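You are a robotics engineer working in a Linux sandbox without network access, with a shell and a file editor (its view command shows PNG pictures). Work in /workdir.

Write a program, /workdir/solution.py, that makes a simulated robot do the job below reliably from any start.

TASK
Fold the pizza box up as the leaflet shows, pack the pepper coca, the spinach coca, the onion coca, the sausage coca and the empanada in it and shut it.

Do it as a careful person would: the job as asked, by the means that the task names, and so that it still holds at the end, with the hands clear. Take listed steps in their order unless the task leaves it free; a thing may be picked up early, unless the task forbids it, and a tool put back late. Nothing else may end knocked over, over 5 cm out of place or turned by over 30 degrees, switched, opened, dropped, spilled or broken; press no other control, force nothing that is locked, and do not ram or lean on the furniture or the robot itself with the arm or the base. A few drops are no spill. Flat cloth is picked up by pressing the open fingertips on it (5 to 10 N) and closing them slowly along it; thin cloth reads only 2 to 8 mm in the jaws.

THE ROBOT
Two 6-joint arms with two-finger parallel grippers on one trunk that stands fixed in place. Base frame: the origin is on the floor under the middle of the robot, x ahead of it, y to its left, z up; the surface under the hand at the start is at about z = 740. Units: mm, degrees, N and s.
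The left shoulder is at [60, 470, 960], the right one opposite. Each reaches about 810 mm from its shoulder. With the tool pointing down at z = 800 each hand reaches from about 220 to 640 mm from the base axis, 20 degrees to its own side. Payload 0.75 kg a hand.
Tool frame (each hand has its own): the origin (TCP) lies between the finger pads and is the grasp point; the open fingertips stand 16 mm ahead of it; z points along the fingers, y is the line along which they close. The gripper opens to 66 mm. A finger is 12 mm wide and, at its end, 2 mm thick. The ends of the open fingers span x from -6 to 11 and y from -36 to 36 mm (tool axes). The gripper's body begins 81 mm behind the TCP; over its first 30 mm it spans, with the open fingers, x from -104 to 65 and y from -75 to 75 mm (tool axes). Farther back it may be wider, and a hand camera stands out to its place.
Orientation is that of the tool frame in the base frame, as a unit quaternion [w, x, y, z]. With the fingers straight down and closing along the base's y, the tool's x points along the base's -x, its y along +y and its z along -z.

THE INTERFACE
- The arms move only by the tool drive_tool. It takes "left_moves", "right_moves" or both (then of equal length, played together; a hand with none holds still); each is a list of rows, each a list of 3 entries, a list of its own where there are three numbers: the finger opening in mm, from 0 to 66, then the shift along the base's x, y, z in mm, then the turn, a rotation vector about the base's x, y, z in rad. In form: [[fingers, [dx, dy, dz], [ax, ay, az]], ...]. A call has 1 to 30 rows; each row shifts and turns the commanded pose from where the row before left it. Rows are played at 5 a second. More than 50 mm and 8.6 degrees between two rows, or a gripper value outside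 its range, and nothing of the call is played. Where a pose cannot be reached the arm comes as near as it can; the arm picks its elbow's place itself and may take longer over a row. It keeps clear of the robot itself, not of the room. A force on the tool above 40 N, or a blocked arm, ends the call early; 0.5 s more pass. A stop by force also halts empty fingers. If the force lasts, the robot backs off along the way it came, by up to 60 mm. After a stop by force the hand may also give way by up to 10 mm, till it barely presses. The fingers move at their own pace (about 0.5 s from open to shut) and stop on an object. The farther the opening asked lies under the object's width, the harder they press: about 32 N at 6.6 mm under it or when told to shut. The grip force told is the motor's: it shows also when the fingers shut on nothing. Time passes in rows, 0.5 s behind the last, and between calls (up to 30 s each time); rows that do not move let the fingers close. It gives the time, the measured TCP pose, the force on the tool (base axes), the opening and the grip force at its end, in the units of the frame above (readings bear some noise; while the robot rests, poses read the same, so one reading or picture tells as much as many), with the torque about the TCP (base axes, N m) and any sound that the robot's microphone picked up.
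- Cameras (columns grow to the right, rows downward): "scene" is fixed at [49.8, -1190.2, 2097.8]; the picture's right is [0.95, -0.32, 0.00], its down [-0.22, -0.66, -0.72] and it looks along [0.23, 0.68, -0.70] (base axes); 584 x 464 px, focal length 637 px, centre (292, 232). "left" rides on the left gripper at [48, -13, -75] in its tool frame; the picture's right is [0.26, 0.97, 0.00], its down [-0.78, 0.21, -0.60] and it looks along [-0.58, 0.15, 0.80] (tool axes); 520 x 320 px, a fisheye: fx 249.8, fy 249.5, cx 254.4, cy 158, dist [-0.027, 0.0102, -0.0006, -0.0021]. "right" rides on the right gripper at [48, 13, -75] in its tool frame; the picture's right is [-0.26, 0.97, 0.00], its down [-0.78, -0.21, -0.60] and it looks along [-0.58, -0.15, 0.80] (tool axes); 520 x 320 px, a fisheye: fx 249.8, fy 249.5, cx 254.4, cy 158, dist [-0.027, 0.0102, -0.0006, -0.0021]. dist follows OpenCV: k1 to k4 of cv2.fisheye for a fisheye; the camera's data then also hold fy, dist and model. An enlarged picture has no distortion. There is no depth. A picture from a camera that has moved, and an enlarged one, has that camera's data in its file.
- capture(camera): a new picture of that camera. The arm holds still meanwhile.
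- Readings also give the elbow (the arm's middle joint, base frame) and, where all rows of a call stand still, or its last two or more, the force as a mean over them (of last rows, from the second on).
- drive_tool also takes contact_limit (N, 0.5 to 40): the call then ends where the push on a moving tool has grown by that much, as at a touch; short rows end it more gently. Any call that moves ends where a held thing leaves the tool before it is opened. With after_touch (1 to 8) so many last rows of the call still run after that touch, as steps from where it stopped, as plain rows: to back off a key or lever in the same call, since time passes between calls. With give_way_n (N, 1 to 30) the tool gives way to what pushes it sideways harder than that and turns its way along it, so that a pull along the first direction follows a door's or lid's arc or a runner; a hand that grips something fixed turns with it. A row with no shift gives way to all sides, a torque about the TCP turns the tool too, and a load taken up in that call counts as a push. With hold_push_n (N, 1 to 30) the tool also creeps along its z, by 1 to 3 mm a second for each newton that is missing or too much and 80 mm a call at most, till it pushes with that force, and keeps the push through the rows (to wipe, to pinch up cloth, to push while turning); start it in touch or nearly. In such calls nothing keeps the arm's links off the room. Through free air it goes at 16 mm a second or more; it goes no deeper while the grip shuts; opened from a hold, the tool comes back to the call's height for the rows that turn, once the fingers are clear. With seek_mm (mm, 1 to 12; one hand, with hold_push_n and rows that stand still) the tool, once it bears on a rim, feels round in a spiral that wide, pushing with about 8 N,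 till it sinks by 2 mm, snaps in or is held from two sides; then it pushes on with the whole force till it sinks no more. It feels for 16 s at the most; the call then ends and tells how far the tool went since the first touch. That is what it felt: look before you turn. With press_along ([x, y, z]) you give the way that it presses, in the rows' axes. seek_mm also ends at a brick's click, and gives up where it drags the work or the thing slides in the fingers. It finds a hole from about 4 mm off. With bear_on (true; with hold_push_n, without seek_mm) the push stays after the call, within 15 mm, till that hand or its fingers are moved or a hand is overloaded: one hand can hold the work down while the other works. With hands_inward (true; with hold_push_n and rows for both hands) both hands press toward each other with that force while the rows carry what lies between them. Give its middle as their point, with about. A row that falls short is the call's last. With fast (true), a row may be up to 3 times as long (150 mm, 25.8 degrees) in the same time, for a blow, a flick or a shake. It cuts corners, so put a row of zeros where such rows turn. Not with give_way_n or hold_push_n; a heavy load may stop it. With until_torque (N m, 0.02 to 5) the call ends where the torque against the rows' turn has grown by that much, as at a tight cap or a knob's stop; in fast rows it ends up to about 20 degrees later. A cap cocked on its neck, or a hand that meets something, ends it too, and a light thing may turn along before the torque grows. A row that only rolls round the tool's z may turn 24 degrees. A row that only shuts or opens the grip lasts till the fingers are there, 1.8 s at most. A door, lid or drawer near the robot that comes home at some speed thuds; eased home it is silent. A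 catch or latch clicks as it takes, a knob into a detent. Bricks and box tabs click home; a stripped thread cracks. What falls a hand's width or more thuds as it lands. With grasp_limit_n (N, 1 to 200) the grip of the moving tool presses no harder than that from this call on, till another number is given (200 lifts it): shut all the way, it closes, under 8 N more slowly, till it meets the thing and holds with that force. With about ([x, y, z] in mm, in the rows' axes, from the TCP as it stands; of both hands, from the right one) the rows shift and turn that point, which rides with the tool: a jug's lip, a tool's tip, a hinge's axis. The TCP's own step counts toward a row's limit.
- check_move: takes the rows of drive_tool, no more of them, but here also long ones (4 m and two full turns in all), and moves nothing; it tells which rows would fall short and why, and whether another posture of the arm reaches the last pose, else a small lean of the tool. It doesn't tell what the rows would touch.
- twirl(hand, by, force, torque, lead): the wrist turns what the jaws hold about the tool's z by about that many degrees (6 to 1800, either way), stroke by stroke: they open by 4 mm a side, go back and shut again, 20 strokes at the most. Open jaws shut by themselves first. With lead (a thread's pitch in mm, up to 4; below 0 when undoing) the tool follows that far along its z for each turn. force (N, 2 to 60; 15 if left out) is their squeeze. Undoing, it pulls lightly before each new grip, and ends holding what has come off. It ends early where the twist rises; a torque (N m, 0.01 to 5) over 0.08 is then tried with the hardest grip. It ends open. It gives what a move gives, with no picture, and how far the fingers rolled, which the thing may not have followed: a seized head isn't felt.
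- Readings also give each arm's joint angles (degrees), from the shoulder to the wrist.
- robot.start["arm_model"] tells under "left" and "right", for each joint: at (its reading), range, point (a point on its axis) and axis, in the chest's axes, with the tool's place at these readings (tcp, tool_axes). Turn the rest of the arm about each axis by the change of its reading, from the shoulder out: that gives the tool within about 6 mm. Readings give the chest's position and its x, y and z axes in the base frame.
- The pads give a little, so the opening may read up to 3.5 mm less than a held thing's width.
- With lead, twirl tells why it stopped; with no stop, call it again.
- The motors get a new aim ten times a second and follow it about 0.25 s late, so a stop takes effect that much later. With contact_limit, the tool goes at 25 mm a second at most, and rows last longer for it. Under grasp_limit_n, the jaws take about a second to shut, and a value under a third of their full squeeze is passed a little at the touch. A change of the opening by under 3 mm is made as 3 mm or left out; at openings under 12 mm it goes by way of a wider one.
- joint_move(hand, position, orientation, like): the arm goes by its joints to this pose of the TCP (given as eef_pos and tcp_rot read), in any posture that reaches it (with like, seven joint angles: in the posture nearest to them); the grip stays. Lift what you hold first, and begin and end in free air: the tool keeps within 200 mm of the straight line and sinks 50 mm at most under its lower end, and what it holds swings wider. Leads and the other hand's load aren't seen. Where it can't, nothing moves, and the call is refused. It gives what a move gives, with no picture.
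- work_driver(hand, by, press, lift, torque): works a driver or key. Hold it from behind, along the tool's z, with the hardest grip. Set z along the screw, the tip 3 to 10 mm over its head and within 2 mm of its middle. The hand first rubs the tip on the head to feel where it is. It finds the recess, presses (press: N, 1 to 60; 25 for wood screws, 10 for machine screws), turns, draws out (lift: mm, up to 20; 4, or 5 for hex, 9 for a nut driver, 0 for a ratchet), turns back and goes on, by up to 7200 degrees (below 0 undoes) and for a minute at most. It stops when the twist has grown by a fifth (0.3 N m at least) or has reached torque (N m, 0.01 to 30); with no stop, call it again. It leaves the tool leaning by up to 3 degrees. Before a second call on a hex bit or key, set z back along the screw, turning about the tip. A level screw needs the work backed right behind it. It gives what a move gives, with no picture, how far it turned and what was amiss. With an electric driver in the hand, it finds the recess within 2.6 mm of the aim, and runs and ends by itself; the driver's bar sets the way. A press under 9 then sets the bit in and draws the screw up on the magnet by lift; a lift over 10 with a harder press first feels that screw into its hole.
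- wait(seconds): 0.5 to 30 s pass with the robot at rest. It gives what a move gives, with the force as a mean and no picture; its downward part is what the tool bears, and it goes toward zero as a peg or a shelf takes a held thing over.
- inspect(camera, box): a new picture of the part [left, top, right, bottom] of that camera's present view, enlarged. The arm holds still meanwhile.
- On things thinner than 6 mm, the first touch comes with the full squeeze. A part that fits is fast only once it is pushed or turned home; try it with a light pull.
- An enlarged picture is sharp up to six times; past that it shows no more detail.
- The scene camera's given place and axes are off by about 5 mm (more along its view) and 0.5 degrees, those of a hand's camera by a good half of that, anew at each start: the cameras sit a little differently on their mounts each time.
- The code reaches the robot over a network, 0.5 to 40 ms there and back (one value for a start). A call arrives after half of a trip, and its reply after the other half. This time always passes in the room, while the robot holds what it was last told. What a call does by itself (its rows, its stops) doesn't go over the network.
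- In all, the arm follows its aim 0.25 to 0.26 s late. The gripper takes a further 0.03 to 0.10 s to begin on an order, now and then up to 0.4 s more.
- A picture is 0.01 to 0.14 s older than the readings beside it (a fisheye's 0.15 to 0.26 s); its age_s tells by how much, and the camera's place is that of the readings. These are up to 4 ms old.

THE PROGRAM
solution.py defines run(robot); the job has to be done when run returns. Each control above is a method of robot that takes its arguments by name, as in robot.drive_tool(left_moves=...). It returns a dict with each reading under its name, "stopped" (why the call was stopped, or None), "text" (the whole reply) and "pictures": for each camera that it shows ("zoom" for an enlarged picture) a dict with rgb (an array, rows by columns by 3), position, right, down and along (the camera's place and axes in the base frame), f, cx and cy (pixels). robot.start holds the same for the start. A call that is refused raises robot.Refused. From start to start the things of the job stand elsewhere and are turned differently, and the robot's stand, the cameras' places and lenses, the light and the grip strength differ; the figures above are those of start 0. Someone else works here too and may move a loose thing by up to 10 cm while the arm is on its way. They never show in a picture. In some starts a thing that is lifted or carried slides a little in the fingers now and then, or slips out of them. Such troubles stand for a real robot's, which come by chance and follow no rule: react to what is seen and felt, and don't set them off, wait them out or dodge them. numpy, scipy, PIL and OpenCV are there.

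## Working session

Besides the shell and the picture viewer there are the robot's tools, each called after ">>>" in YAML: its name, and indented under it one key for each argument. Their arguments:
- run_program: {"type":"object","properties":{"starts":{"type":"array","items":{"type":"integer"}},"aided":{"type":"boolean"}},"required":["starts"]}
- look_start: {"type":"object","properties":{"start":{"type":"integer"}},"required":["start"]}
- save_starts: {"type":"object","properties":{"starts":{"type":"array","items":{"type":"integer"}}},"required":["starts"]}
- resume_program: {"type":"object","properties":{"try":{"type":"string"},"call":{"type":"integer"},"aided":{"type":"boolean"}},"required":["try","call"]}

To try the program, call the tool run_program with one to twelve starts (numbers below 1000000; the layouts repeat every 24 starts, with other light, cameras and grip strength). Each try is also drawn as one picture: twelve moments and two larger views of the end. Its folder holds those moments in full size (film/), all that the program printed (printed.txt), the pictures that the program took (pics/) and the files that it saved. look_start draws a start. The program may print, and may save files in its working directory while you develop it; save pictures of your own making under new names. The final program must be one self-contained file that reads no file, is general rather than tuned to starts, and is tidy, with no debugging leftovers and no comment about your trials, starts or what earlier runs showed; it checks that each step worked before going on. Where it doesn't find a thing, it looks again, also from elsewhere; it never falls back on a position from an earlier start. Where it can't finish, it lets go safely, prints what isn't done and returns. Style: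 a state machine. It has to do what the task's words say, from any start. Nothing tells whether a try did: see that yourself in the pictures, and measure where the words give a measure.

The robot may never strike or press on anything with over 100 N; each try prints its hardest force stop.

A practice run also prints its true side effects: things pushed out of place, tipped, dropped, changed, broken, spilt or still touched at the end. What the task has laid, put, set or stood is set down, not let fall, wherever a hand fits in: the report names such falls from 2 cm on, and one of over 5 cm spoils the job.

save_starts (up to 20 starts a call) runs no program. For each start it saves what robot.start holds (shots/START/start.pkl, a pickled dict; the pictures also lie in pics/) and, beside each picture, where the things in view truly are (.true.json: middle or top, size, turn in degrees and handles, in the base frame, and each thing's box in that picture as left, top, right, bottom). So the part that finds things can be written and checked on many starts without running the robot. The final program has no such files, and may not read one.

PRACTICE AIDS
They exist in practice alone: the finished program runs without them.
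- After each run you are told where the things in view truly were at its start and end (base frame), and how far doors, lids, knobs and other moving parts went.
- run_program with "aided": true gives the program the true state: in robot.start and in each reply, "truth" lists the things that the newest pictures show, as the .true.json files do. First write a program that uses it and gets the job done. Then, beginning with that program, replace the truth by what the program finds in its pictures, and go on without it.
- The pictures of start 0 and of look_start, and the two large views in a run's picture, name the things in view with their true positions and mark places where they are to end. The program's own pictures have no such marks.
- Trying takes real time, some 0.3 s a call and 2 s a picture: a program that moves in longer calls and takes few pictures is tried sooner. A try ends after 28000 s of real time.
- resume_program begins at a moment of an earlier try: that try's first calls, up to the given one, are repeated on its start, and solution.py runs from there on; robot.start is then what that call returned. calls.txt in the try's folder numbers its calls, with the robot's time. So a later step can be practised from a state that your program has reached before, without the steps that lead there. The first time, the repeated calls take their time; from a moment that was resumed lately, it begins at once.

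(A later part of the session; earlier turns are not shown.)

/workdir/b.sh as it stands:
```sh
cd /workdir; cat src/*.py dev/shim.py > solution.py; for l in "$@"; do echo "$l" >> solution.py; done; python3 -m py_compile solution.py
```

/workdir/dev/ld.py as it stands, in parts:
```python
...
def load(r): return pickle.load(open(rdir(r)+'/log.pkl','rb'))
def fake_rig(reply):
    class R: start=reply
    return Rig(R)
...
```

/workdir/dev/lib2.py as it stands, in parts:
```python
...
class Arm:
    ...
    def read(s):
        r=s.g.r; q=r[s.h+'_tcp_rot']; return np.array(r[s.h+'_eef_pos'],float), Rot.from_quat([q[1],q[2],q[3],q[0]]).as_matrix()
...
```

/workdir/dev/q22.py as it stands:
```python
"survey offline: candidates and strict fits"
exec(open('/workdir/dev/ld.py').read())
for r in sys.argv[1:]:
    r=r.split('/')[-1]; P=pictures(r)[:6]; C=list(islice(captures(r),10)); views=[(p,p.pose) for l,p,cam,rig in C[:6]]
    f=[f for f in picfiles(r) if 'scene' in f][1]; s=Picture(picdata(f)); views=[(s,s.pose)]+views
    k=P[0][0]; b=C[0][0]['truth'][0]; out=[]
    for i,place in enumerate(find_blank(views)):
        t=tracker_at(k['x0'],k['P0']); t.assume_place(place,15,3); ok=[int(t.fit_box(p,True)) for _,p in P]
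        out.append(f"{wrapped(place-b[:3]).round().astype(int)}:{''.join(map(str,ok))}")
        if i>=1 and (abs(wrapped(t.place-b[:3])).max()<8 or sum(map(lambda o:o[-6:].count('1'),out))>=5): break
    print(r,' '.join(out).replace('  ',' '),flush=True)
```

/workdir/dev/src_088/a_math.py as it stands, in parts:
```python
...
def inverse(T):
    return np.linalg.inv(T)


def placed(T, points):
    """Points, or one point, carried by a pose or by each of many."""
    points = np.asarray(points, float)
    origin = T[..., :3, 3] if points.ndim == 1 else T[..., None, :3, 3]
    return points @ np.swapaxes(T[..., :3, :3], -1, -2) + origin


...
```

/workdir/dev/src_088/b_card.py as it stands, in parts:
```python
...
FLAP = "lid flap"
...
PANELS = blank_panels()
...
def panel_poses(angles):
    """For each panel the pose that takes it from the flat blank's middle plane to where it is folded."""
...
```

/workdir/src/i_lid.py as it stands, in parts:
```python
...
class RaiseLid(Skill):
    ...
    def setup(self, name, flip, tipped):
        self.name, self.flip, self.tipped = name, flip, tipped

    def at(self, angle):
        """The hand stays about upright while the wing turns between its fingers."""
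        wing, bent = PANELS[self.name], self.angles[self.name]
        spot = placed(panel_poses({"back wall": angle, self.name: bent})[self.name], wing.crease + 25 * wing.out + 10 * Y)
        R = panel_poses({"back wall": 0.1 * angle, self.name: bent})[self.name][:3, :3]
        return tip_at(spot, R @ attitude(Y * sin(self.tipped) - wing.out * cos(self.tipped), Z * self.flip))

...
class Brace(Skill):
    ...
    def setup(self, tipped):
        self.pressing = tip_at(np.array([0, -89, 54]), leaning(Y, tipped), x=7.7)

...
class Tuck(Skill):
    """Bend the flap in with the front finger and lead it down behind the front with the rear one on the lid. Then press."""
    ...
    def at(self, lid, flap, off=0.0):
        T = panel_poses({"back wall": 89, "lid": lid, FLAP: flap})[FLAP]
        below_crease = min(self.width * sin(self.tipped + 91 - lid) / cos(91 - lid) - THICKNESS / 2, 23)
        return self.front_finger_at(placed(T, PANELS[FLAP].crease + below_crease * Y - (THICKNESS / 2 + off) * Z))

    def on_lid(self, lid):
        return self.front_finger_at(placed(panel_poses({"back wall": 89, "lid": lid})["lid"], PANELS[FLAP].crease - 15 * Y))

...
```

```bash
cd /workdir && kill -- -$(cat /tmp/bash_jobs.1000/47d561541786/pid); pkill -f q22.py; tail -22 runs/088_start55/say.txt | cut -c1-150
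```

```text
687 NOFIT 687 look:1314<inspect<perform
690 pack>pack 356 -19 188  err[0 6 1]
710 pack>pack 354 -19 188  err[-2  6  1]
710 pack>check_tray 354 -19 188  err[-2  6  1]
712 check_tray>shut 354 -19 188  err[-2  6  1]
714 shut>shut 354 -20 188  err[-2  5  1]
754 shut>shut 348 -14 188 BW=51(48) L=42(44) LF=75(77) RBE=90 LBE=89 err[1 5 1]
792 shut>shut 347 -12 187 L=54 err[0 6 1]
800 STOP   row 12 (right):  at 40 N (the rea
804 recover>shut 370 4 190 BW=53(70) L=55 err[-1  7  1]
806 NOFIT 806 look:1314<sight<take
806 EXC the box is not where it was
810 recover>shut 370 4 190  err[-1  7  1]
812 NOFIT 812 look:1314<sight<take
812 EXC the box is not where it was
816 recover>shut 363 3 189  err[-8  6  0]
818 NOFIT 818 look:1314<sight<take
818 EXC the box is not where it was
824 recover>shut 370 4 190  err[-1  7  1]
824 STUCK shutting the lid did not work in 6 tries
827 give_up>None 370 4 190 RBE=90~2(96) err[-1  7  1]
827 end 01:56 real 3591s cpu 104s sim 2015s
```

```bash
cd /workdir && sh b.sh && python3 dev/fake.py 1 | tail -5; cat > /tmp/t.py <<'EOF'
exec(open('/workdir/dev/ld.py').read())
rig=fake_rig(pickle.load(open('/workdir/shots/0/start.pkl','rb')))
t=Tuck(rig,{})
for tip in (12,18):
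    t.setup(1,tip); print('w',t.width)
    for lid,flap in ((64,61),)+t.PATH:
        T=t.at(lid,flap); f=placed(T,[2.5,-t.width/2,16]); r=placed(T,[2.5,t.width/2,16])
        P=panel_poses({'back wall':89,'lid':lid,FLAP:flap})
        print(lid,flap,f[1:],r[1:],'rear above lid %.1f'%(-placed(inverse(P['lid']),r)[2]-1.5),'flap tip',placed(P[FLAP],PANELS[FLAP].crease+42*Y)[1:])
    print([placed(t.on_lid(l),[2.5,-t.width/2,16])[1:] for l in (72,77,84,91)])
EOF
python3 /tmp/t.py
```

```text
1 survey(440,31,163) sides(410,20,150) ears(370,40,158) ears(400,40,158) wings(430,100,172) pack(380,40,172) 0 pep:0/0/0/1.0 0 spi:0/0/0/2.4 0 oni:0/0/0/3.6 0 sau:0/180/0/3.6 0 emp:0/0/0/2.5 357 end 02:31 real 17s cpu 17s sim 670s
w 47.763459049694774
64 61 [-81.6 119.6] [-34.8 129.5] rear above lid 9.2 flap tip [-96.5 107.7]
70 66 [-86.3  99.5] [-39.6 109.4] rear above lid 4.1 flap tip [-98.7  85. ]
70 72 [-84.7  97.7] [-37.9 107.7] rear above lid 3.1 flap tip [-95.5  82. ]
71 78 [-83.5  93.1] [-36.8 103. ] rear above lid 1.6 flap tip [-92.3  76.2]
71 84 [-81.5  91.8] [-34.8 101.7] rear above lid 1.1 flap tip [-88.5  74.1]
72 90 [-80.   87.7] [-33.3  97.7] rear above lid 0.1 flap tip [-84.8  69.3]
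72 95 [-78.1  87. ] [-31.4  97. ] rear above lid 0.1 flap tip [-81.2  68.2]
72 100 [-76.2  86.5] [-29.4  96.4] rear above lid 0.2 flap tip [-77.7  67.5]
72 104 [-74.6  86.2] [-27.9  96.1] rear above lid 0.4 flap tip [-74.7  67.1]
75 104 [-76.1  78.6] [-29.3  88.5] rear above lid -0.6 flap tip [-75.3  58.4]
78 103 [-77.6  72.4] [-30.9  82.3] rear above lid -0.4 flap tip [-76.1  49.6]
81 100 [-79.4  66. ] [-32.7  76. ] rear above lid -0.3 flap tip [-77.9  40.7]
84 96 [-81.   59.6] [-34.2  69.6] rear above lid -0.2 flap tip [-80.   31.8]
[array([-56.9, 104.1]), array([-60.8,  90.9]), array([-64.3,  71.9]), array([-65.5,  52.7])]
w 40.87634747161309
64 61 [-81.6 119.6] [-42.7 132.2] rear above lid 8.0 flap tip [-96.5 107.7]
70 66 [-86.3  99.5] [-47.5 112.1] rear above lid 3.8 flap tip [-98.7  85. ]
70 72 [-84.7  97.7] [-45.8 110.4] rear above lid 2.8 flap tip [-95.5  82. ]
71 78 [-83.5  93.1] [-44.7 105.7] rear above lid 1.5 flap tip [-92.3  76.2]
71 84 [-81.5  91.8] [-42.6 104.4] rear above lid 0.9 flap tip [-88.5  74.1]
72 90 [-80.   87.7] [-41.1 100.4] rear above lid 0.1 flap tip [-84.8  69.3]
72 95 [-78.1  87. ] [-39.2  99.7] rear above lid 0.1 flap tip [-81.2  68.2]
72 100 [-76.2  86.5] [-37.3  99.1] rear above lid 0.2 flap tip [-77.7  67.5]
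72 104 [-74.6  86.2] [-35.7  98.8] rear above lid 0.4 flap tip [-74.7  67.1]
75 104 [-76.1  78.1] [-37.2  90.8] rear above lid -0.6 flap tip [-75.3  58.4]
78 103 [-77.6  71.5] [-38.7  84.1] rear above lid -0.4 flap tip [-76.1  49.6]
81 100 [-79.4  64.7] [-40.5  77.4] rear above lid -0.3 flap tip [-77.9  40.7]
84 96 [-81.   57.9] [-42.1  70.5] rear above lid -0.2 flap tip [-80.   31.8]
[array([-56.9, 104.1]), array([-60.8,  90.9]), array([-64.3,  71.9]), array([-65.5,  52.7])]
```

```bash
cd /workdir && python3 dev/tr.py 088_start55 752 757 BW,L,LF | cut -c1-170; python3 dev/tr.py 088_start55 757 764 BW,L,LF | cut -c1-170;  python3 dev/tr.py 088_start55 788 803 BW,L,LF | cut -c1-170; python3 - <<'EOF'
exec(open('/workdir/dev/ld.py').read())
L,K=load('088_start55')
for l in L:
    if 796<=l['n']<=801:
        r=l['r']; print(l['n'],l['where'],r.get('right_eef_pos'),r.get('right_joint angles'),r.get('right_contact_force'),r.get('left_eef_pos'),r.get('left_contact_force'), r.get('stopped'))
EOF
```

```text
757 hover:1528 t1860 box 347 -19 -173 LF=77 |l [-1 -87 67] miss[0 0 0] ff[0 0 0] F[0 -1 2] w45 G0
757 hover:1528 t1860 box 347 -19 -173 LF=77 |l [-1 -87 67] miss[0 0 0] ff[0 0 0] F[0 -1 2] w45 G0
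758 take:2134 t1861 box 348 -20 -173 LF=77 |l [0 -86 58] miss[0 0 0] ff[0 0 -8] F[0 0 10] w45 G0
760 hover:1528 t1868 box 348 -20 -173 LF=77 L=44
761 t1872 box 348 -20 -173 LF=76 L=66 |r [3 14 98] miss[-3 1 4] ff[0 -2 -1] F[4 4 2] w45 G0
762 take:2171 t1874 box 348 -20 -173 BW=88 LF=76 L=66
763 take:2173 t1877 box 348 -20 -173 BW=88 LF=76 L=66
795 hover:1528 t1960 box 347 -18 -174 LF=77 |l [-3 -87 68] miss[0 0 0] ff[0 0 0] F[-1 -1 2] w45 G0
796 hover:1530 t1960 box 347 -18 -174 LF=77 |l [1 -85 65] miss[0 0 0] ff[0 0 0] F[1 -3 3] w45 G0
797 take:2134 t1962 box 347 -19 -174 LF=77 |l [2 -85 59] miss[-2 -1 -1] ff[0 0 -8] F[1 -2 13] w45 G0
799 hover:1528 t1968 box 347 -19 -174 LF=77 L=53
800 t1971 box 371 -3 -171 BW=72 L=57
801 let_go:2467 t1972 box 371 -3 -171 BW=70 L=57 |l [-20 -98 59] miss[2 -3 -5] ff[0 0 0] F[0 -1 2] w45 G0
802 let_go:2468 t1974 box 371 -3 -171 LF=76 L=55
796 hover:1530<take [289.5, -156.1, 1027.9] [54.2, 6.2, 0.0, 88.4, -0.6, 85.9, -5.5] [2.8, 3.1, 1.3] [340.3, 83.8, 819.9] [-1.5, 2.6, 2.6] None
797 take:2134 [289.4, -156.2, 1028.0] [54.2, 6.2, 0.0, 88.5, -0.6, 85.9, -5.5] [1.7, 3.2, -0.5] [339.8, 83.5, 813.5] [-1.3, 2.3, 12.9] None
798 fly:1287<fly [364.7, -250.6, 898.1] [11.3, 13.3, 0.0, 122.5, 61.9, 62.0, -130.8] [0.2, -1.1, 1.9] [339.9, 83.4, 813.4] [-2.1, 1.9, 13.0] None
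799 hover:1528 [357.2, -159.9, 877.4] [26.5, 18.7, 0.0, 117.9, 68.8, 50.9, -126.5] [-3.9, -2.7, 1.4] [339.9, 83.4, 813.4] [-0.5, 1.3, 13.7] None
800  [373.2, -76.3, 862.3] [36.3, 27.4, 0.0, 106.9, 74.8, 43.0, -122.1] [4.8, 2.9, -2.8] [358.8, 99.8, 813.7] [-0.7, 2.6, 2.4] stopped in row 12 (right hand): the force on the tool passed its limit at 40 N (the readings are from after the stop); the commanded pose is now the measured one
801 let_go:2467<recover [375.3, -78.9, 861.8] [35.9, 27.4, 0.0, 107.0, 74.9, 43.1, -122.2] [4.1, 2.3, -2.9] [358.8, 99.5, 813.8] [0.3, 1.2, 2.5] None
```

>>> run_program:
  starts: [25,55,80,95,89,72,76,81,83,87,92,94]
  aided: true

```text
start 25: the program ran to its end; ended at 9 s after 15 calls; force stops 0; side effects: none; picture: runs/089_start25/film.png
truly, at the start (base frame, mm): pizza box middle [440.0, 31.0, 741.0], turned 163.0 degrees; pepper coca middle [278.0, 343.0, 760.0], turned -92.0 degrees; pizza box inside top [440.0, 29.0, 743.0], turned 163.0 degrees; spinach coca middle [363.0, 348.0, 760.0], turned -93.0 degrees; onion coca middle [448.0, 353.0, 760.0], turned -83.0 degrees; sausage coca middle [459.0, -380.0, 760.0], turned 130.0 degrees; empanada middle [394.0, -434.0, 760.0], turned 133.0 degrees; pizza box right front ear middle [354.0, 181.0, 741.0], turned to -0.0 degrees (shut 90.0, open 0.0); pizza box wall top middle [484.0, 171.0, 741.0], turned to -0.0 degrees (shut 90.0, open 0.0); pizza box inner wall middle [492.0, 198.0, 741.0], turned to -0.0 degrees (shut 90.0, open 0.0); pizza box front wall middle [475.0, 143.0, 741.0], turned to -0.0 degrees (shut 90.0, open 0.0); pizza box back wall middle [405.0, -81.0, 741.0], turned to -0.0 degrees (shut 90.0, open 0.0); pizza box lid middle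 [372.0, -188.0, 741.0], turned to 0.0 degrees (shut 90.0, open 0.0); pizza box right back ear middle [284.0, -43.0, 741.0], turned to 0.0 degrees (shut 90.0, open 0.0); pizza box right lid wing middle [259.0, -156.0, 741.0], turned to 0.0 degrees (shut 90.0, open 0.0); serving board middle [363.0, 348.0, 745.0], turned -87.0 degrees
truly, at the end (base frame, mm): pizza box middle [440.0, 31.0, 741.0], turned 163.0 degrees; pepper coca middle [278.0, 343.0, 760.0], turned -92.0 degrees; pizza box inside top [440.0, 29.0, 743.0], turned 163.0 degrees; spinach coca middle [363.0, 348.0, 760.0], turned -93.0 degrees; onion coca middle [448.0, 353.0, 760.0], turned -83.0 degrees; sausage coca middle [459.0, -380.0, 760.0], turned 130.0 degrees; empanada middle [394.0, -434.0, 760.0], turned 133.0 degrees; serving board middle [363.0, 348.0, 745.0], turned -87.0 degrees; serving board middle [427.0, -407.0, 745.0], turned 130.0 degrees; pizza box lid flap middle [340.0, -290.0, 741.0], turned to 0.0 degrees (shut 90.0, open 0.0); pizza box right front ear middle [354.0, 181.0, 741.0], turned to -0.0 degrees (shut 90.0, open 0.0); pizza box lid middle [372.0, -188.0, 741.0], turned to 0.0 degrees (shut 90.0, open 0.0); pizza box left lid wing middle [482.0, -226.0, 741.0], turned to 0.0 degrees (shut 90.0, open 0.0); pizza box right lid wing middle [259.0, -156.0, 741.0], turned to 0.0 degrees (shut 90.0, open 0.0); pizza box inner wall middle [492.0, 198.0, 741.0], turned to -0.0 degrees (shut 90.0, open 0.0); pizza box wall top middle [484.0, 171.0, 741.0], turned to -0.0 degrees (shut 90.0, open 0.0)
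truly, parts that move: pizza box right front ear turns from 90 (shut) to 0 (open) degrees: -0 at the start, -0 to -0 on the way, -0 at the end; pizza box wall top turns from 90 (shut) to 0 (open) degrees: -0 at the start, -0 to -0 on the way, -0 at the end; pizza box inner wall turns from 90 (shut) to 0 (open) degrees: -0 at the start, -0 to -0 on the way, -0 at the end; pizza box front wall turns from 90 (shut) to 0 (open) degrees: -0 at the start, -0 to -0 on the way, -0 at the end; pizza box back wall turns from 90 (shut) to 0 (open) degrees: -0 at the start, -0 to -0 on the way, -0 at the end; pizza box lid turns from 90 (shut) to 0 (open) degrees: 0 at the start, 0 to 0 on the way, 0 at the end; pizza box right back ear turns from 90 (shut) to 0 (open) degrees: 0 at the start, 0 to 0 on the way, 0 at the end; pizza box right lid wing turns from 90 (shut) to 0 (open) degrees: 0 at the start, 0 to 0 on the way, 0 at the end

start 55: the program ran to its end; ended at 11 s after 15 calls; force stops 0; side effects: none; picture: runs/089_start55/film.png
truly, at the start (base frame, mm): pizza box middle [412.0, 125.0, 741.0], turned 153.0 degrees; pepper coca middle [497.0, 596.0, 760.0], turned 166.0 degrees; pizza box inside top [411.0, 123.0, 743.0], turned 153.0 degrees; spinach coca middle [484.0, 512.0, 760.0], turned 165.0 degrees; onion coca middle [470.0, 428.0, 760.0], turned 175.0 degrees; sausage coca middle [701.0, -368.0, 760.0], turned 54.0 degrees; empanada middle [633.0, -318.0, 760.0], turned 57.0 degrees; pizza box right front ear middle [353.0, 288.0, 741.0], turned to -0.0 degrees (shut 90.0, open 0.0); pizza box right side middle [299.0, 183.0, 741.0], turned to 0.0 degrees (shut 90.0, open 0.0); pizza box front wall middle [466.0, 229.0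, 741.0], turned to -0.0 degrees (shut 90.0, open 0.0); pizza box wall top middle [479.0, 255.0, 741.0], turned to -0.0 degrees (shut 90.0, open 0.0); pizza box inner wall middle [492.0, 280.0, 741.0], turned to -0.0 degrees (shut 90.0, open 0.0); pizza box right back ear middle [246.0, 79.0, 741.0], turned to 0.0 degrees (shut 90.0, open 0.0); pizza box back wall middle [358.0, 21.0, 741.0], turned to -0.0 degrees (shut 90.0, open 0.0); pizza box left front ear middle [579.0, 171.0, 741.0], turned to -0.0 degrees (shut 90.0, open 0.0); pizza box left side middle [525.0, 67.0, 741.0], turned to 0.0 degrees (shut 90.0, open 0.0)
truly, at the end (base frame, mm): pizza box middle [412.0, 125.0, 741.0], turned 153.0 degrees; pepper coca middle [497.0, 596.0, 760.0], turned 166.0 degrees; pizza box inside top [411.0, 123.0, 743.0], turned 153.0 degrees; spinach coca middle [484.0, 512.0, 760.0], turned 165.0 degrees; onion coca middle [470.0, 428.0, 760.0], turned 175.0 degrees; sausage coca middle [701.0, -368.0, 760.0], turned 54.0 degrees; empanada middle [633.0, -318.0, 760.0], turned 57.0 degrees; pizza box right front ear middle [353.0, 288.0, 741.0], turned to -0.0 degrees (shut 90.0, open 0.0); serving board middle [484.0, 512.0, 745.0], turned 171.0 degrees; pizza box inner wall middle [492.0, 280.0, 741.0], turned to -0.0 degrees (shut 90.0, open 0.0); pizza box wall top middle [479.0, 255.0, 741.0], turned to -0.0 degrees (shut 90.0, open 0.0); pizza box right side middle [299.0, 183.0, 741.0], turned to 0.0 degrees (shut 90.0, open 0.0); pizza box lid flap middle [258.0, -174.0, 741.0], turned to 0.0 degrees (shut 90.0, open 0.0); pizza box front wall middle [466.0, 229.0, 741.0], turned to -0.0 degrees (shut 90.0, open 0.0); pizza box left lid wing middle [410.0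, -135.0, 741.0], turned to 0.0 degrees (shut 90.0, open 0.0)
truly, parts that move: pizza box right front ear turns from 90 (shut) to 0 (open) degrees: -0 at the start, -0 to -0 on the way, -0 at the end; pizza box right side turns from 90 (shut) to 0 (open) degrees: 0 at the start, 0 to 0 on the way, 0 at the end; pizza box front wall turns from 90 (shut) to 0 (open) degrees: -0 at the start, -0 to -0 on the way, -0 at the end; pizza box wall top turns from 90 (shut) to 0 (open) degrees: -0 at the start, -0 to -0 on the way, -0 at the end; pizza box inner wall turns from 90 (shut) to 0 (open) degrees: -0 at the start, -0 to -0 on the way, -0 at the end; pizza box right back ear turns from 90 (shut) to 0 (open) degrees: 0 at the start, 0 to 0 on the way, 0 at the end; pizza box back wall turns from 90 (shut) to 0 (open) degrees: -0 at the start, -0 to -0 on the way, -0 at the end; pizza box left front ear turns from 90 (shut) to 0 (open) degrees: -0 at the start, -0 to -0 on the way, -0 at the end

start 80: the program ran to its end; ended at 9 s after 15 calls; force stops 0; side effects: none; picture: runs/089_start80/film.png
truly, at the start (base frame, mm): pizza box middle [334.0, -25.0, 741.0], turned 140.0 degrees; pepper coca middle [450.0, 453.0, 760.0], turned 177.0 degrees; pizza box inside top [333.0, -26.0, 743.0], turned 140.0 degrees; spinach coca middle [453.0, 368.0, 760.0], turned 176.0 degrees; onion coca middle [456.0, 283.0, 760.0], turned -174.0 degrees; sausage coca middle [292.0, -506.0, 760.0], turned -113.0 degrees; empanada middle [371.0, -539.0, 760.0], turned -110.0 degrees; pizza box left back ear middle [357.0, -196.0, 741.0], turned to 0.0 degrees (shut 90.0, open 0.0); pizza box back wall middle [259.0, -114.0, 741.0], turned to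 -0.0 degrees (shut 90.0, open 0.0); pizza box left lid wing middle [275.0, -278.0, 741.0], turned to 0.0 degrees (shut 90.0, open 0.0); pizza box lid middle [187.0, -200.0, 741.0], turned to -0.0 degrees (shut 90.0, open 0.0); pizza box left side middle [432.0, -106.0, 741.0], turned to 0.0 degrees (shut 90.0, open 0.0); pizza box right front ear middle [312.0, 147.0, 741.0], turned to -0.0 degrees (shut 90.0, open 0.0); pizza box right side middle [237.0, 57.0, 741.0], turned to 0.0 degrees (shut 90.0, open 0.0); pizza box wall top middle [428.0, 88.0, 741.0], turned to -0.0 degrees (shut 90.0, open 0.0); pizza box front wall middle [409.0, 65.0, 741.0], turned to -0.0 degrees (shut 90.0, open 0.0)
truly, at the end (base frame, mm): pizza box middle [334.0, -25.0, 741.0], turned 140.0 degrees; pepper coca middle [450.0, 453.0, 760.0], turned 177.0 degrees; pizza box inside top [333.0, -26.0, 743.0], turned 140.0 degrees; spinach coca middle [453.0, 368.0, 760.0], turned 176.0 degrees; onion coca middle [456.0, 283.0, 760.0], turned -174.0 degrees; sausage coca middle [292.0, -506.0, 760.0], turned -113.0 degrees; empanada middle [371.0, -539.0, 760.0], turned -110.0 degrees; serving board middle [332.0, -523.0, 745.0], turned -113.0 degrees; pizza box left lid wing middle [275.0, -278.0, 741.0], turned to 0.0 degrees (shut 90.0, open 0.0); serving board middle [453.0, 368.0, 745.0], turned -178.0 degrees; pizza box left back ear middle [357.0, -196.0, 741.0], turned to 0.0 degrees (shut 90.0, open 0.0); pizza box lid flap middle [118.0, -283.0, 741.0], turned to 0.0 degrees (shut 90.0, open 0.0); pizza box lid middle [187.0, -200.0, 741.0], turned to -0.0 degrees (shut 90.0, open 0.0); pizza box right front ear middle [312.0, 147.0, 741.0], turned to -0.0 degrees (shut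 90.0, open 0.0); pizza box back wall middle [259.0, -114.0, 741.0], turned to -0.0 degrees (shut 90.0, open 0.0)
truly, parts that move: pizza box left back ear turns from 90 (shut) to 0 (open) degrees: 0 at the start, 0 to 0 on the way, 0 at the end; pizza box back wall turns from 90 (shut) to 0 (open) degrees: -0 at the start, -0 to -0 on the way, -0 at the end; pizza box left lid wing turns from 90 (shut) to 0 (open) degrees: 0 at the start, 0 to 0 on the way, 0 at the end; pizza box lid turns from 90 (shut) to 0 (open) degrees: -0 at the start, -0 to -0 on the way, -0 at the end; pizza box left side turns from 90 (shut) to 0 (open) degrees: 0 at the start, 0 to 0 on the way, 0 at the end; pizza box right front ear turns from 90 (shut) to 0 (open) degrees: -0 at the start, -0 to -0 on the way, -0 at the end; pizza box right side turns from 90 (shut) to 0 (open) degrees: 0 at the start, 0 to 0 on the way, 0 at the end; pizza box wall top turns from 90 (shut) to 0 (open) degrees: -0 at the start, -0 to -0 on the way, -0 at the end

start 95: the program ran to its end; ended at 9 s after 15 calls; force stops 0; side effects: none; picture: runs/089_start95/film.png
truly, at the start (base frame, mm): pizza box middle [289.0, 52.0, 741.0], turned -168.0 degrees; pepper coca middle [443.0, 367.0, 760.0], turned 31.0 degrees; pizza box inside top [289.0, 50.0, 743.0], turned -168.0 degrees; spinach coca middle [394.0, 436.0, 760.0], turned 29.0 degrees; onion coca middle [345.0, 505.0, 760.0], turned 39.0 degrees; sausage coca middle [385.0, -448.0, 760.0], turned 131.0 degrees; empanada middle [320.0, -503.0, 760.0], turned 134.0 degrees; pizza box left front ear middle [388.0, 193.0, 741.0], turned to -0.0 degrees (shut 90.0, open 0.0); pizza box back wall middle [314.0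, -63.0, 741.0], turned to -0.0 degrees (shut 90.0, open 0.0); pizza box left side middle [413.0, 79.0, 741.0], turned to 0.0 degrees (shut 90.0, open 0.0); pizza box wall top middle [258.0, 194.0, 741.0], turned to -0.0 degrees (shut 90.0, open 0.0); pizza box front wall middle [264.0, 166.0, 741.0], turned to -0.0 degrees (shut 90.0, open 0.0); pizza box inner wall middle [252.0, 222.0, 741.0], turned to -0.0 degrees (shut 90.0, open 0.0); pizza box right back ear middle [190.0, -89.0, 741.0], turned to 0.0 degrees (shut 90.0, open 0.0); pizza box lid middle [338.0, -172.0, 741.0], turned to 0.0 degrees (shut 90.0, open 0.0); pizza box right lid wing middle [224.0, -201.0, 741.0], turned to 0.0 degrees (shut 90.0, open 0.0)
truly, at the end (base frame, mm): pizza box middle [289.0, 52.0, 741.0], turned -168.0 degrees; pepper coca middle [443.0, 367.0, 760.0], turned 31.0 degrees; pizza box inside top [289.0, 50.0, 743.0], turned -168.0 degrees; spinach coca middle [394.0, 436.0, 760.0], turned 29.0 degrees; onion coca middle [345.0, 505.0, 760.0], turned 39.0 degrees; sausage coca middle [385.0, -448.0, 760.0], turned 131.0 degrees; empanada middle [320.0, -503.0, 760.0], turned 134.0 degrees; serving board middle [352.0, -476.0, 745.0], turned 131.0 degrees; serving board middle [394.0, 436.0, 745.0], turned 36.0 degrees; pizza box lid flap middle [361.0, -277.0, 741.0], turned to 0.0 degrees (shut 90.0, open 0.0); pizza box inner wall middle [252.0, 222.0, 741.0], turned to -0.0 degrees (shut 90.0, open 0.0); pizza box wall top middle [258.0, 194.0, 741.0], turned to -0.0 degrees (shut 90.0, open 0.0); pizza box right lid wing middle [224.0, -201.0, 741.0], turned to 0.0 degrees (shut 90.0, open 0.0); pizza box left front ear middle [388.0, 193.0, 741.0], turned to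 -0.0 degrees (shut 90.0, open 0.0); pizza box lid middle [338.0, -172.0, 741.0], turned to 0.0 degrees (shut 90.0, open 0.0); pizza box front wall middle [264.0, 166.0, 741.0], turned to -0.0 degrees (shut 90.0, open 0.0)
truly, parts that move: pizza box left front ear turns from 90 (shut) to 0 (open) degrees: -0 at the start, -0 to -0 on the way, -0 at the end; pizza box back wall turns from 90 (shut) to 0 (open) degrees: -0 at the start, -0 to -0 on the way, -0 at the end; pizza box left side turns from 90 (shut) to 0 (open) degrees: 0 at the start, 0 to 0 on the way, 0 at the end; pizza box wall top turns from 90 (shut) to 0 (open) degrees: -0 at the start, -0 to -0 on the way, -0 at the end; pizza box front wall turns from 90 (shut) to 0 (open) degrees: -0 at the start, -0 to -0 on the way, -0 at the end; pizza box inner wall turns from 90 (shut) to 0 (open) degrees: -0 at the start, -0 to -0 on the way, -0 at the end; pizza box right back ear turns from 90 (shut) to 0 (open) degrees: 0 at the start, 0 to 0 on the way, 0 at the end; pizza box lid turns from 90 (shut) to 0 (open) degrees: 0 at the start, 0 to 0 on the way, 0 at the end

start 89: the program ran to its end; ended at 10 s after 15 calls; force stops 0; side effects: none; picture: runs/089_start89/film.png
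truly, at the start (base frame, mm): pizza box middle [361.0, 121.0, 741.0], turned -178.0 degrees; pepper coca middle [520.0, 434.0, 760.0], turned 47.0 degrees; pizza box inside top [361.0, 119.0, 743.0], turned -178.0 degrees; spinach coca middle [454.0, 487.0, 760.0], turned 46.0 degrees; onion coca middle [387.0, 539.0, 760.0], turned 56.0 degrees; sausage coca middle [410.0, -476.0, 760.0], turned -46.0 degrees; empanada middle [472.0, -417.0, 760.0], turned -43.0 degrees; serving board middle [454.0, 487.0, 745.0], turned 52.0 degrees; pizza box inner wall middle [354.0, 295.0, 741.0], turned to -0.0 degrees (shut 90.0, open 0.0); pizza box wall top middle [355.0, 267.0, 741.0], turned to -0.0 degrees (shut 90.0, open 0.0); pizza box left front ear middle [483.0, 244.0, 741.0], turned to -0.0 degrees (shut 90.0, open 0.0); pizza box right lid wing middle [253.0, -116.0, 741.0], turned to 0.0 degrees (shut 90.0, open 0.0); pizza box front wall middle [356.0, 238.0, 741.0], turned to -0.0 degrees (shut 90.0, open 0.0); pizza box right back ear middle [239.0, -1.0, 741.0], turned to 0.0 degrees (shut 90.0, open 0.0); pizza box lid middle [370.0, -108.0, 741.0], turned to 0.0 degrees (shut 90.0, open 0.0); pizza box back wall middle [366.0, 4.0, 741.0], turned to -0.0 degrees (shut 90.0, open 0.0)
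truly, at the end (base frame, mm): pizza box middle [361.0, 121.0, 741.0], turned -178.0 degrees; pepper coca middle [520.0, 434.0, 760.0], turned 47.0 degrees; pizza box inside top [361.0, 119.0, 743.0], turned -178.0 degrees; spinach coca middle [454.0, 487.0, 760.0], turned 46.0 degrees; onion coca middle [387.0, 539.0, 760.0], turned 56.0 degrees; sausage coca middle [410.0, -476.0, 760.0], turned -46.0 degrees; empanada middle [472.0, -417.0, 760.0], turned -43.0 degrees; pizza box inner wall middle [354.0, 295.0, 741.0], turned to -0.0 degrees (shut 90.0, open 0.0); serving board middle [441.0, -446.0, 745.0], turned -46.0 degrees; serving board middle [454.0, 487.0, 745.0], turned 52.0 degrees; pizza box wall top middle [355.0, 267.0, 741.0], turned to -0.0 degrees (shut 90.0, open 0.0); pizza box front wall middle [356.0, 238.0, 741.0], turned to -0.0 degrees (shut 90.0, open 0.0); pizza box right front ear middle [229.0, 233.0, 741.0], turned to -0.0 degrees (shut 90.0, open 0.0); pizza box lid flap middle [375.0, -216.0, 741.0], turned to 0.0 degrees (shut 90.0, open 0.0); pizza box left front ear middle [483.0, 244.0, 741.0], turned to -0.0 degrees (shut 90.0, open 0.0); pizza box right lid wing middle [253.0, -116.0, 741.0], turned to 0.0 degrees (shut 90.0, open 0.0)
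truly, parts that move: pizza box inner wall turns from 90 (shut) to 0 (open) degrees: -0 at the start, -0 to -0 on the way, -0 at the end; pizza box wall top turns from 90 (shut) to 0 (open) degrees: -0 at the start, -0 to -0 on the way, -0 at the end; pizza box left front ear turns from 90 (shut) to 0 (open) degrees: -0 at the start, -0 to -0 on the way, -0 at the end; pizza box right lid wing turns from 90 (shut) to 0 (open) degrees: 0 at the start, 0 to 0 on the way, 0 at the end; pizza box front wall turns from 90 (shut) to 0 (open) degrees: -0 at the start, -0 to -0 on the way, -0 at the end; pizza box right back ear turns from 90 (shut) to 0 (open) degrees: 0 at the start, 0 to 0 on the way, 0 at the end; pizza box lid turns from 90 (shut) to 0 (open) degrees: 0 at the start, 0 to 0 on the way, 0 at the end; pizza box back wall turns from 90 (shut) to 0 (open) degrees: -0 at the start, -0 to -0 on the way, -0 at the end

start 72: the program ran to its end; ended at 10 s after 15 calls; force stops 0; side effects: none; picture: runs/089_start72/film.png
truly, at the start (base frame, mm): pizza box middle [442.0, 134.0, 741.0], turned 179.0 degrees; pepper coca middle [365.0, 463.0, 760.0], turned -62.0 degrees; pizza box inside top [442.0, 132.0, 743.0], turned 179.0 degrees; spinach coca middle [437.0, 509.0, 760.0], turned -64.0 degrees; onion coca middle [509.0, 555.0, 760.0], turned -54.0 degrees; sausage coca middle [431.0, -427.0, 760.0], turned 23.0 degrees; empanada middle [398.0, -348.0, 760.0], turned 26.0 degrees; pizza box right back ear middle [312.0, 21.0, 741.0], turned to 0.0 degrees (shut 90.0, open 0.0); pizza box right lid wing middle [319.0, -96.0, 741.0], turned to 0.0 degrees (shut 90.0, open 0.0); pizza box back wall middle [439.0, 17.0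, 741.0], turned to -0.0 degrees (shut 90.0, open 0.0); pizza box lid middle [436.0, -95.0, 741.0], turned to 0.0 degrees (shut 90.0, open 0.0); pizza box right side middle [314.0, 137.0, 741.0], turned to 0.0 degrees (shut 90.0, open 0.0); pizza box inner wall middle [446.0, 308.0, 741.0], turned to -0.0 degrees (shut 90.0, open 0.0); pizza box wall top middle [445.0, 280.0, 741.0], turned to -0.0 degrees (shut 90.0, open 0.0); pizza box front wall middle [445.0, 251.0, 741.0], turned to -0.0 degrees (shut 90.0, open 0.0); pizza box lid flap middle [433.0, -203.0, 741.0], turned to 0.0 degrees (shut 90.0, open 0.0)
truly, at the end (base frame, mm): pizza box middle [442.0, 134.0, 741.0], turned 179.0 degrees; pepper coca middle [365.0, 463.0, 760.0], turned -62.0 degrees; pizza box inside top [442.0, 132.0, 743.0], turned 179.0 degrees; spinach coca middle [437.0, 509.0, 760.0], turned -64.0 degrees; onion coca middle [509.0, 555.0, 760.0], turned -54.0 degrees; sausage coca middle [431.0, -427.0, 760.0], turned 23.0 degrees; empanada middle [398.0, -348.0, 760.0], turned 26.0 degrees; serving board middle [415.0, -388.0, 745.0], turned 22.0 degrees; serving board middle [437.0, 509.0, 745.0], turned -57.0 degrees; pizza box right front ear middle [318.0, 255.0, 741.0], turned to -0.0 degrees (shut 90.0, open 0.0); pizza box inner wall middle [446.0, 308.0, 741.0], turned to -0.0 degrees (shut 90.0, open 0.0); pizza box wall top middle [445.0, 280.0, 741.0], turned to -0.0 degrees (shut 90.0, open 0.0); pizza box front wall middle [445.0, 251.0, 741.0], turned to -0.0 degrees (shut 90.0, open 0.0); pizza box lid flap middle [433.0, -203.0, 741.0], turned to 0.0 degrees (shut 90.0, open 0.0); pizza box right side middle [314.0, 137.0, 741.0], turned to 0.0 degrees (shut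 90.0, open 0.0); pizza box left front ear middle [572.0, 248.0, 741.0], turned to -0.0 degrees (shut 90.0, open 0.0)
truly, parts that move: pizza box right back ear turns from 90 (shut) to 0 (open) degrees: 0 at the start, 0 to 0 on the way, 0 at the end; pizza box right lid wing turns from 90 (shut) to 0 (open) degrees: 0 at the start, 0 to 0 on the way, 0 at the end; pizza box back wall turns from 90 (shut) to 0 (open) degrees: -0 at the start, -0 to -0 on the way, -0 at the end; pizza box lid turns from 90 (shut) to 0 (open) degrees: 0 at the start, 0 to 0 on the way, 0 at the end; pizza box right side turns from 90 (shut) to 0 (open) degrees: 0 at the start, 0 to 0 on the way, 0 at the end; pizza box inner wall turns from 90 (shut) to 0 (open) degrees: -0 at the start, -0 to -0 on the way, -0 at the end; pizza box wall top turns from 90 (shut) to 0 (open) degrees: -0 at the start, -0 to -0 on the way, -0 at the end; pizza box front wall turns from 90 (shut) to 0 (open) degrees: -0 at the start, -0 to -0 on the way, -0 at the end

start 76: the program ran to its end; ended at 9 s after 15 calls; force stops 0; side effects: none; picture: runs/089_start76/film.png
truly, at the start (base frame, mm): pizza box middle [410.0, -22.0, 741.0], turned 173.0 degrees; pepper coca middle [433.0, 502.0, 760.0], turned 149.0 degrees; pizza box inside top [410.0, -24.0, 743.0], turned 173.0 degrees; spinach coca middle [395.0, 426.0, 760.0], turned 148.0 degrees; onion coca middle [358.0, 350.0, 760.0], turned 158.0 degrees; sausage coca middle [610.0, -430.0, 760.0], turned -87.0 degrees; empanada middle [695.0, -427.0, 760.0], turned -84.0 degrees; pizza box right back ear middle [270.0, -123.0, 741.0], turned to 0.0 degrees (shut 90.0, open 0.0); pizza box back wall middle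 [397.0, -139.0, 741.0], turned to -0.0 degrees (shut 90.0, open 0.0); pizza box right lid wing middle [267.0, -240.0, 741.0], turned to 0.0 degrees (shut 90.0, open 0.0); pizza box right side middle [284.0, -7.0, 741.0], turned to 0.0 degrees (shut 90.0, open 0.0); pizza box lid middle [383.0, -250.0, 741.0], turned to 0.0 degrees (shut 90.0, open 0.0); pizza box inner wall middle [431.0, 151.0, 741.0], turned to -0.0 degrees (shut 90.0, open 0.0); pizza box wall top middle [427.0, 123.0, 741.0], turned to -0.0 degrees (shut 90.0, open 0.0); pizza box left back ear middle [523.0, -153.0, 741.0], turned to 0.0 degrees (shut 90.0, open 0.0); pizza box right front ear middle [298.0, 109.0, 741.0], turned to -0.0 degrees (shut 90.0, open 0.0)
truly, at the end (base frame, mm): pizza box middle [410.0, -22.0, 741.0], turned 173.0 degrees; pepper coca middle [433.0, 502.0, 760.0], turned 149.0 degrees; pizza box inside top [410.0, -24.0, 743.0], turned 173.0 degrees; spinach coca middle [395.0, 426.0, 760.0], turned 148.0 degrees; onion coca middle [358.0, 350.0, 760.0], turned 158.0 degrees; sausage coca middle [610.0, -430.0, 760.0], turned -87.0 degrees; empanada middle [695.0, -427.0, 760.0], turned -84.0 degrees; serving board middle [395.0, 426.0, 745.0], turned 154.0 degrees; pizza box lid flap middle [371.0, -357.0, 741.0], turned to 0.0 degrees (shut 90.0, open 0.0); pizza box right lid wing middle [267.0, -240.0, 741.0], turned to 0.0 degrees (shut 90.0, open 0.0); pizza box lid middle [383.0, -250.0, 741.0], turned to 0.0 degrees (shut 90.0, open 0.0); pizza box left lid wing middle [499.0, -267.0, 741.0], turned to 0.0 degrees (shut 90.0, open 0.0); pizza box inner wall middle [431.0, 151.0, 741.0], turned to -0.0 degrees (shut 90.0, open 0.0); pizza box back wall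 middle [397.0, -139.0, 741.0], turned to -0.0 degrees (shut 90.0, open 0.0); pizza box right back ear middle [270.0, -123.0, 741.0], turned to 0.0 degrees (shut 90.0, open 0.0); pizza box right front ear middle [298.0, 109.0, 741.0], turned to -0.0 degrees (shut 90.0, open 0.0)
truly, parts that move: pizza box right back ear turns from 90 (shut) to 0 (open) degrees: 0 at the start, 0 to 0 on the way, 0 at the end; pizza box back wall turns from 90 (shut) to 0 (open) degrees: -0 at the start, -0 to -0 on the way, -0 at the end; pizza box right lid wing turns from 90 (shut) to 0 (open) degrees: 0 at the start, 0 to 0 on the way, 0 at the end; pizza box right side turns from 90 (shut) to 0 (open) degrees: 0 at the start, 0 to 0 on the way, 0 at the end; pizza box lid turns from 90 (shut) to 0 (open) degrees: 0 at the start, 0 to 0 on the way, 0 at the end; pizza box inner wall turns from 90 (shut) to 0 (open) degrees: -0 at the start, -0 to -0 on the way, -0 at the end; pizza box wall top turns from 90 (shut) to 0 (open) degrees: -0 at the start, -0 to -0 on the way, -0 at the end; pizza box left back ear turns from 90 (shut) to 0 (open) degrees: 0 at the start, 0 to 0 on the way, 0 at the end

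start 81: the program ran to its end; ended at 9 s after 15 calls; force stops 0; side effects: none; picture: runs/089_start81/film.png
truly, at the start (base frame, mm): pizza box middle [377.0, 83.0, 741.0], turned 153.0 degrees; pepper coca middle [486.0, 450.0, 760.0], turned 16.0 degrees; pizza box inside top [377.0, 81.0, 743.0], turned 153.0 degrees; spinach coca middle [456.0, 530.0, 760.0], turned 14.0 degrees; onion coca middle [427.0, 609.0, 760.0], turned 24.0 degrees; sausage coca middle [413.0, -426.0, 760.0], turned 55.0 degrees; empanada middle [344.0, -376.0, 760.0], turned 57.0 degrees; pizza box back wall middle [324.0, -22.0, 741.0], turned to -0.0 degrees (shut 90.0, open 0.0); pizza box left back ear middle [438.0, -79.0, 741.0], turned to 0.0 degrees (shut 90.0, open 0.0); pizza box lid middle [274.0, -122.0, 741.0], turned to 0.0 degrees (shut 90.0, open 0.0); pizza box left lid wing middle [377.0, -177.0, 741.0], turned to 0.0 degrees (shut 90.0, open 0.0); pizza box left side middle [491.0, 26.0, 741.0], turned to 0.0 degrees (shut 90.0, open 0.0); pizza box right back ear middle [211.0, 36.0, 741.0], turned to 0.0 degrees (shut 90.0, open 0.0); pizza box right lid wing middle [168.0, -72.0, 741.0], turned to 0.0 degrees (shut 90.0, open 0.0); pizza box right side middle [264.0, 140.0, 741.0], turned to 0.0 degrees (shut 90.0, open 0.0); pizza box lid flap middle [225.0, -217.0, 741.0], turned to 0.0 degrees (shut 90.0, open 0.0)
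truly, at the end (base frame, mm): pizza box middle [377.0, 83.0, 741.0], turned 153.0 degrees; pepper coca middle [486.0, 450.0, 760.0], turned 16.0 degrees; pizza box inside top [377.0, 81.0, 743.0], turned 153.0 degrees; spinach coca middle [456.0, 530.0, 760.0], turned 14.0 degrees; onion coca middle [427.0, 609.0, 760.0], turned 24.0 degrees; sausage coca middle [413.0, -426.0, 760.0], turned 55.0 degrees; empanada middle [344.0, -376.0, 760.0], turned 57.0 degrees; serving board middle [378.0, -401.0, 745.0], turned 54.0 degrees; serving board middle [456.0, 530.0, 745.0], turned 20.0 degrees; pizza box right front ear middle [317.0, 245.0, 741.0], turned to -0.0 degrees (shut 90.0, open 0.0); pizza box lid flap middle [225.0, -217.0, 741.0], turned to 0.0 degrees (shut 90.0, open 0.0); pizza box inner wall middle [456.0, 239.0, 741.0], turned to -0.0 degrees (shut 90.0, open 0.0); pizza box wall top middle [444.0, 213.0, 741.0], turned to -0.0 degrees (shut 90.0, open 0.0); pizza box left lid wing middle [377.0, -177.0, 741.0], turned to 0.0 degrees (shut 90.0, open 0.0); pizza box front wall middle [430.0, 188.0, 741.0], turned to -0.0 degrees (shut 90.0, open 0.0); pizza box right side middle [264.0, 140.0, 741.0], turned to 0.0 degrees (shut 90.0, open 0.0)
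truly, parts that move: pizza box back wall turns from 90 (shut) to 0 (open) degrees: -0 at the start, -0 to -0 on the way, -0 at the end; pizza box left back ear turns from 90 (shut) to 0 (open) degrees: 0 at the start, 0 to 0 on the way, 0 at the end; pizza box lid turns from 90 (shut) to 0 (open) degrees: 0 at the start, 0 to 0 on the way, 0 at the end; pizza box left lid wing turns from 90 (shut) to 0 (open) degrees: 0 at the start, 0 to 0 on the way, 0 at the end; pizza box left side turns from 90 (shut) to 0 (open) degrees: 0 at the start, 0 to 0 on the way, 0 at the end; pizza box right back ear turns from 90 (shut) to 0 (open) degrees: 0 at the start, 0 to 0 on the way, 0 at the end; pizza box right lid wing turns from 90 (shut) to 0 (open) degrees: 0 at the start, 0 to 0 on the way, 0 at the end; pizza box right side turns from 90 (shut) to 0 (open) degrees: 0 at the start, 0 to 0 on the way, 0 at the end

start 83: the program ran to its end; ended at 11 s after 15 calls; force stops 0; side effects: none; picture: runs/089_start83/film.png
truly, at the start (base frame, mm): pizza box middle [391.0, 106.0, 741.0], turned -160.0 degrees; pepper coca middle [642.0, 301.0, 760.0], turned 11.0 degrees; pizza box inside top [392.0, 105.0, 743.0], turned -160.0 degrees; spinach coca middle [618.0, 383.0, 760.0], turned 10.0 degrees; onion coca middle [594.0, 464.0, 760.0], turned 20.0 degrees; sausage coca middle [658.0, -415.0, 760.0], turned 103.0 degrees; empanada middle [575.0, -434.0, 760.0], turned 106.0 degrees; pizza box front wall middle [352.0, 217.0, 741.0], turned to -0.0 degrees (shut 90.0, open 0.0); pizza box wall top middle [342.0, 244.0, 741.0], turned to -0.0 degrees (shut 90.0, open 0.0); pizza box inner wall middle [333.0, 271.0, 741.0], turned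 to -0.0 degrees (shut 90.0, open 0.0); pizza box left front ear middle [472.0, 260.0, 741.0], turned to -0.0 degrees (shut 90.0, open 0.0); pizza box left side middle [511.0, 149.0, 741.0], turned to 0.0 degrees (shut 90.0, open 0.0); pizza box right front ear middle [232.0, 174.0, 741.0], turned to -0.0 degrees (shut 90.0, open 0.0); pizza box right side middle [272.0, 64.0, 741.0], turned to 0.0 degrees (shut 90.0, open 0.0); pizza box back wall middle [431.0, -4.0, 741.0], turned to -0.0 degrees (shut 90.0, open 0.0); pizza box left back ear middle [550.0, 39.0, 741.0], turned to 0.0 degrees (shut 90.0, open 0.0)
truly, at the end (base frame, mm): pizza box middle [391.0, 106.0, 741.0], turned -160.0 degrees; pepper coca middle [642.0, 301.0, 760.0], turned 11.0 degrees; pizza box inside top [392.0, 105.0, 743.0], turned -160.0 degrees; spinach coca middle [618.0, 383.0, 760.0], turned 10.0 degrees; onion coca middle [594.0, 464.0, 760.0], turned 20.0 degrees; sausage coca middle [658.0, -415.0, 760.0], turned 103.0 degrees; empanada middle [575.0, -434.0, 760.0], turned 106.0 degrees; pizza box inner wall middle [333.0, 271.0, 741.0], turned to -0.0 degrees (shut 90.0, open 0.0); pizza box wall top middle [342.0, 244.0, 741.0], turned to -0.0 degrees (shut 90.0, open 0.0); pizza box front wall middle [352.0, 217.0, 741.0], turned to -0.0 degrees (shut 90.0, open 0.0); pizza box left front ear middle [472.0, 260.0, 741.0], turned to -0.0 degrees (shut 90.0, open 0.0); pizza box right front ear middle [232.0, 174.0, 741.0], turned to -0.0 degrees (shut 90.0, open 0.0); pizza box right lid wing middle [360.0, -152.0, 741.0], turned to 0.0 degrees (shut 90.0, open 0.0); pizza box lid flap middle [505.0, -211.0, 741.0], turned to 0.0 degrees (shut 90.0, open 0.0); serving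 board middle [617.0, -424.0, 745.0], turned 103.0 degrees; serving board middle [618.0, 383.0, 745.0], turned 16.0 degrees
truly, parts that move: pizza box front wall turns from 90 (shut) to 0 (open) degrees: -0 at the start, -0 to -0 on the way, -0 at the end; pizza box wall top turns from 90 (shut) to 0 (open) degrees: -0 at the start, -0 to -0 on the way, -0 at the end; pizza box inner wall turns from 90 (shut) to 0 (open) degrees: -0 at the start, -0 to -0 on the way, -0 at the end; pizza box left front ear turns from 90 (shut) to 0 (open) degrees: -0 at the start, -0 to -0 on the way, -0 at the end; pizza box left side turns from 90 (shut) to 0 (open) degrees: 0 at the start, 0 to 0 on the way, 0 at the end; pizza box right front ear turns from 90 (shut) to 0 (open) degrees: -0 at the start, -0 to -0 on the way, -0 at the end; pizza box right side turns from 90 (shut) to 0 (open) degrees: 0 at the start, 0 to 0 on the way, 0 at the end; pizza box back wall turns from 90 (shut) to 0 (open) degrees: -0 at the start, -0 to -0 on the way, -0 at the end

start 87: the program ran to its end; ended at 9 s after 15 calls; force stops 0; side effects: none; picture: runs/089_start87/film.png
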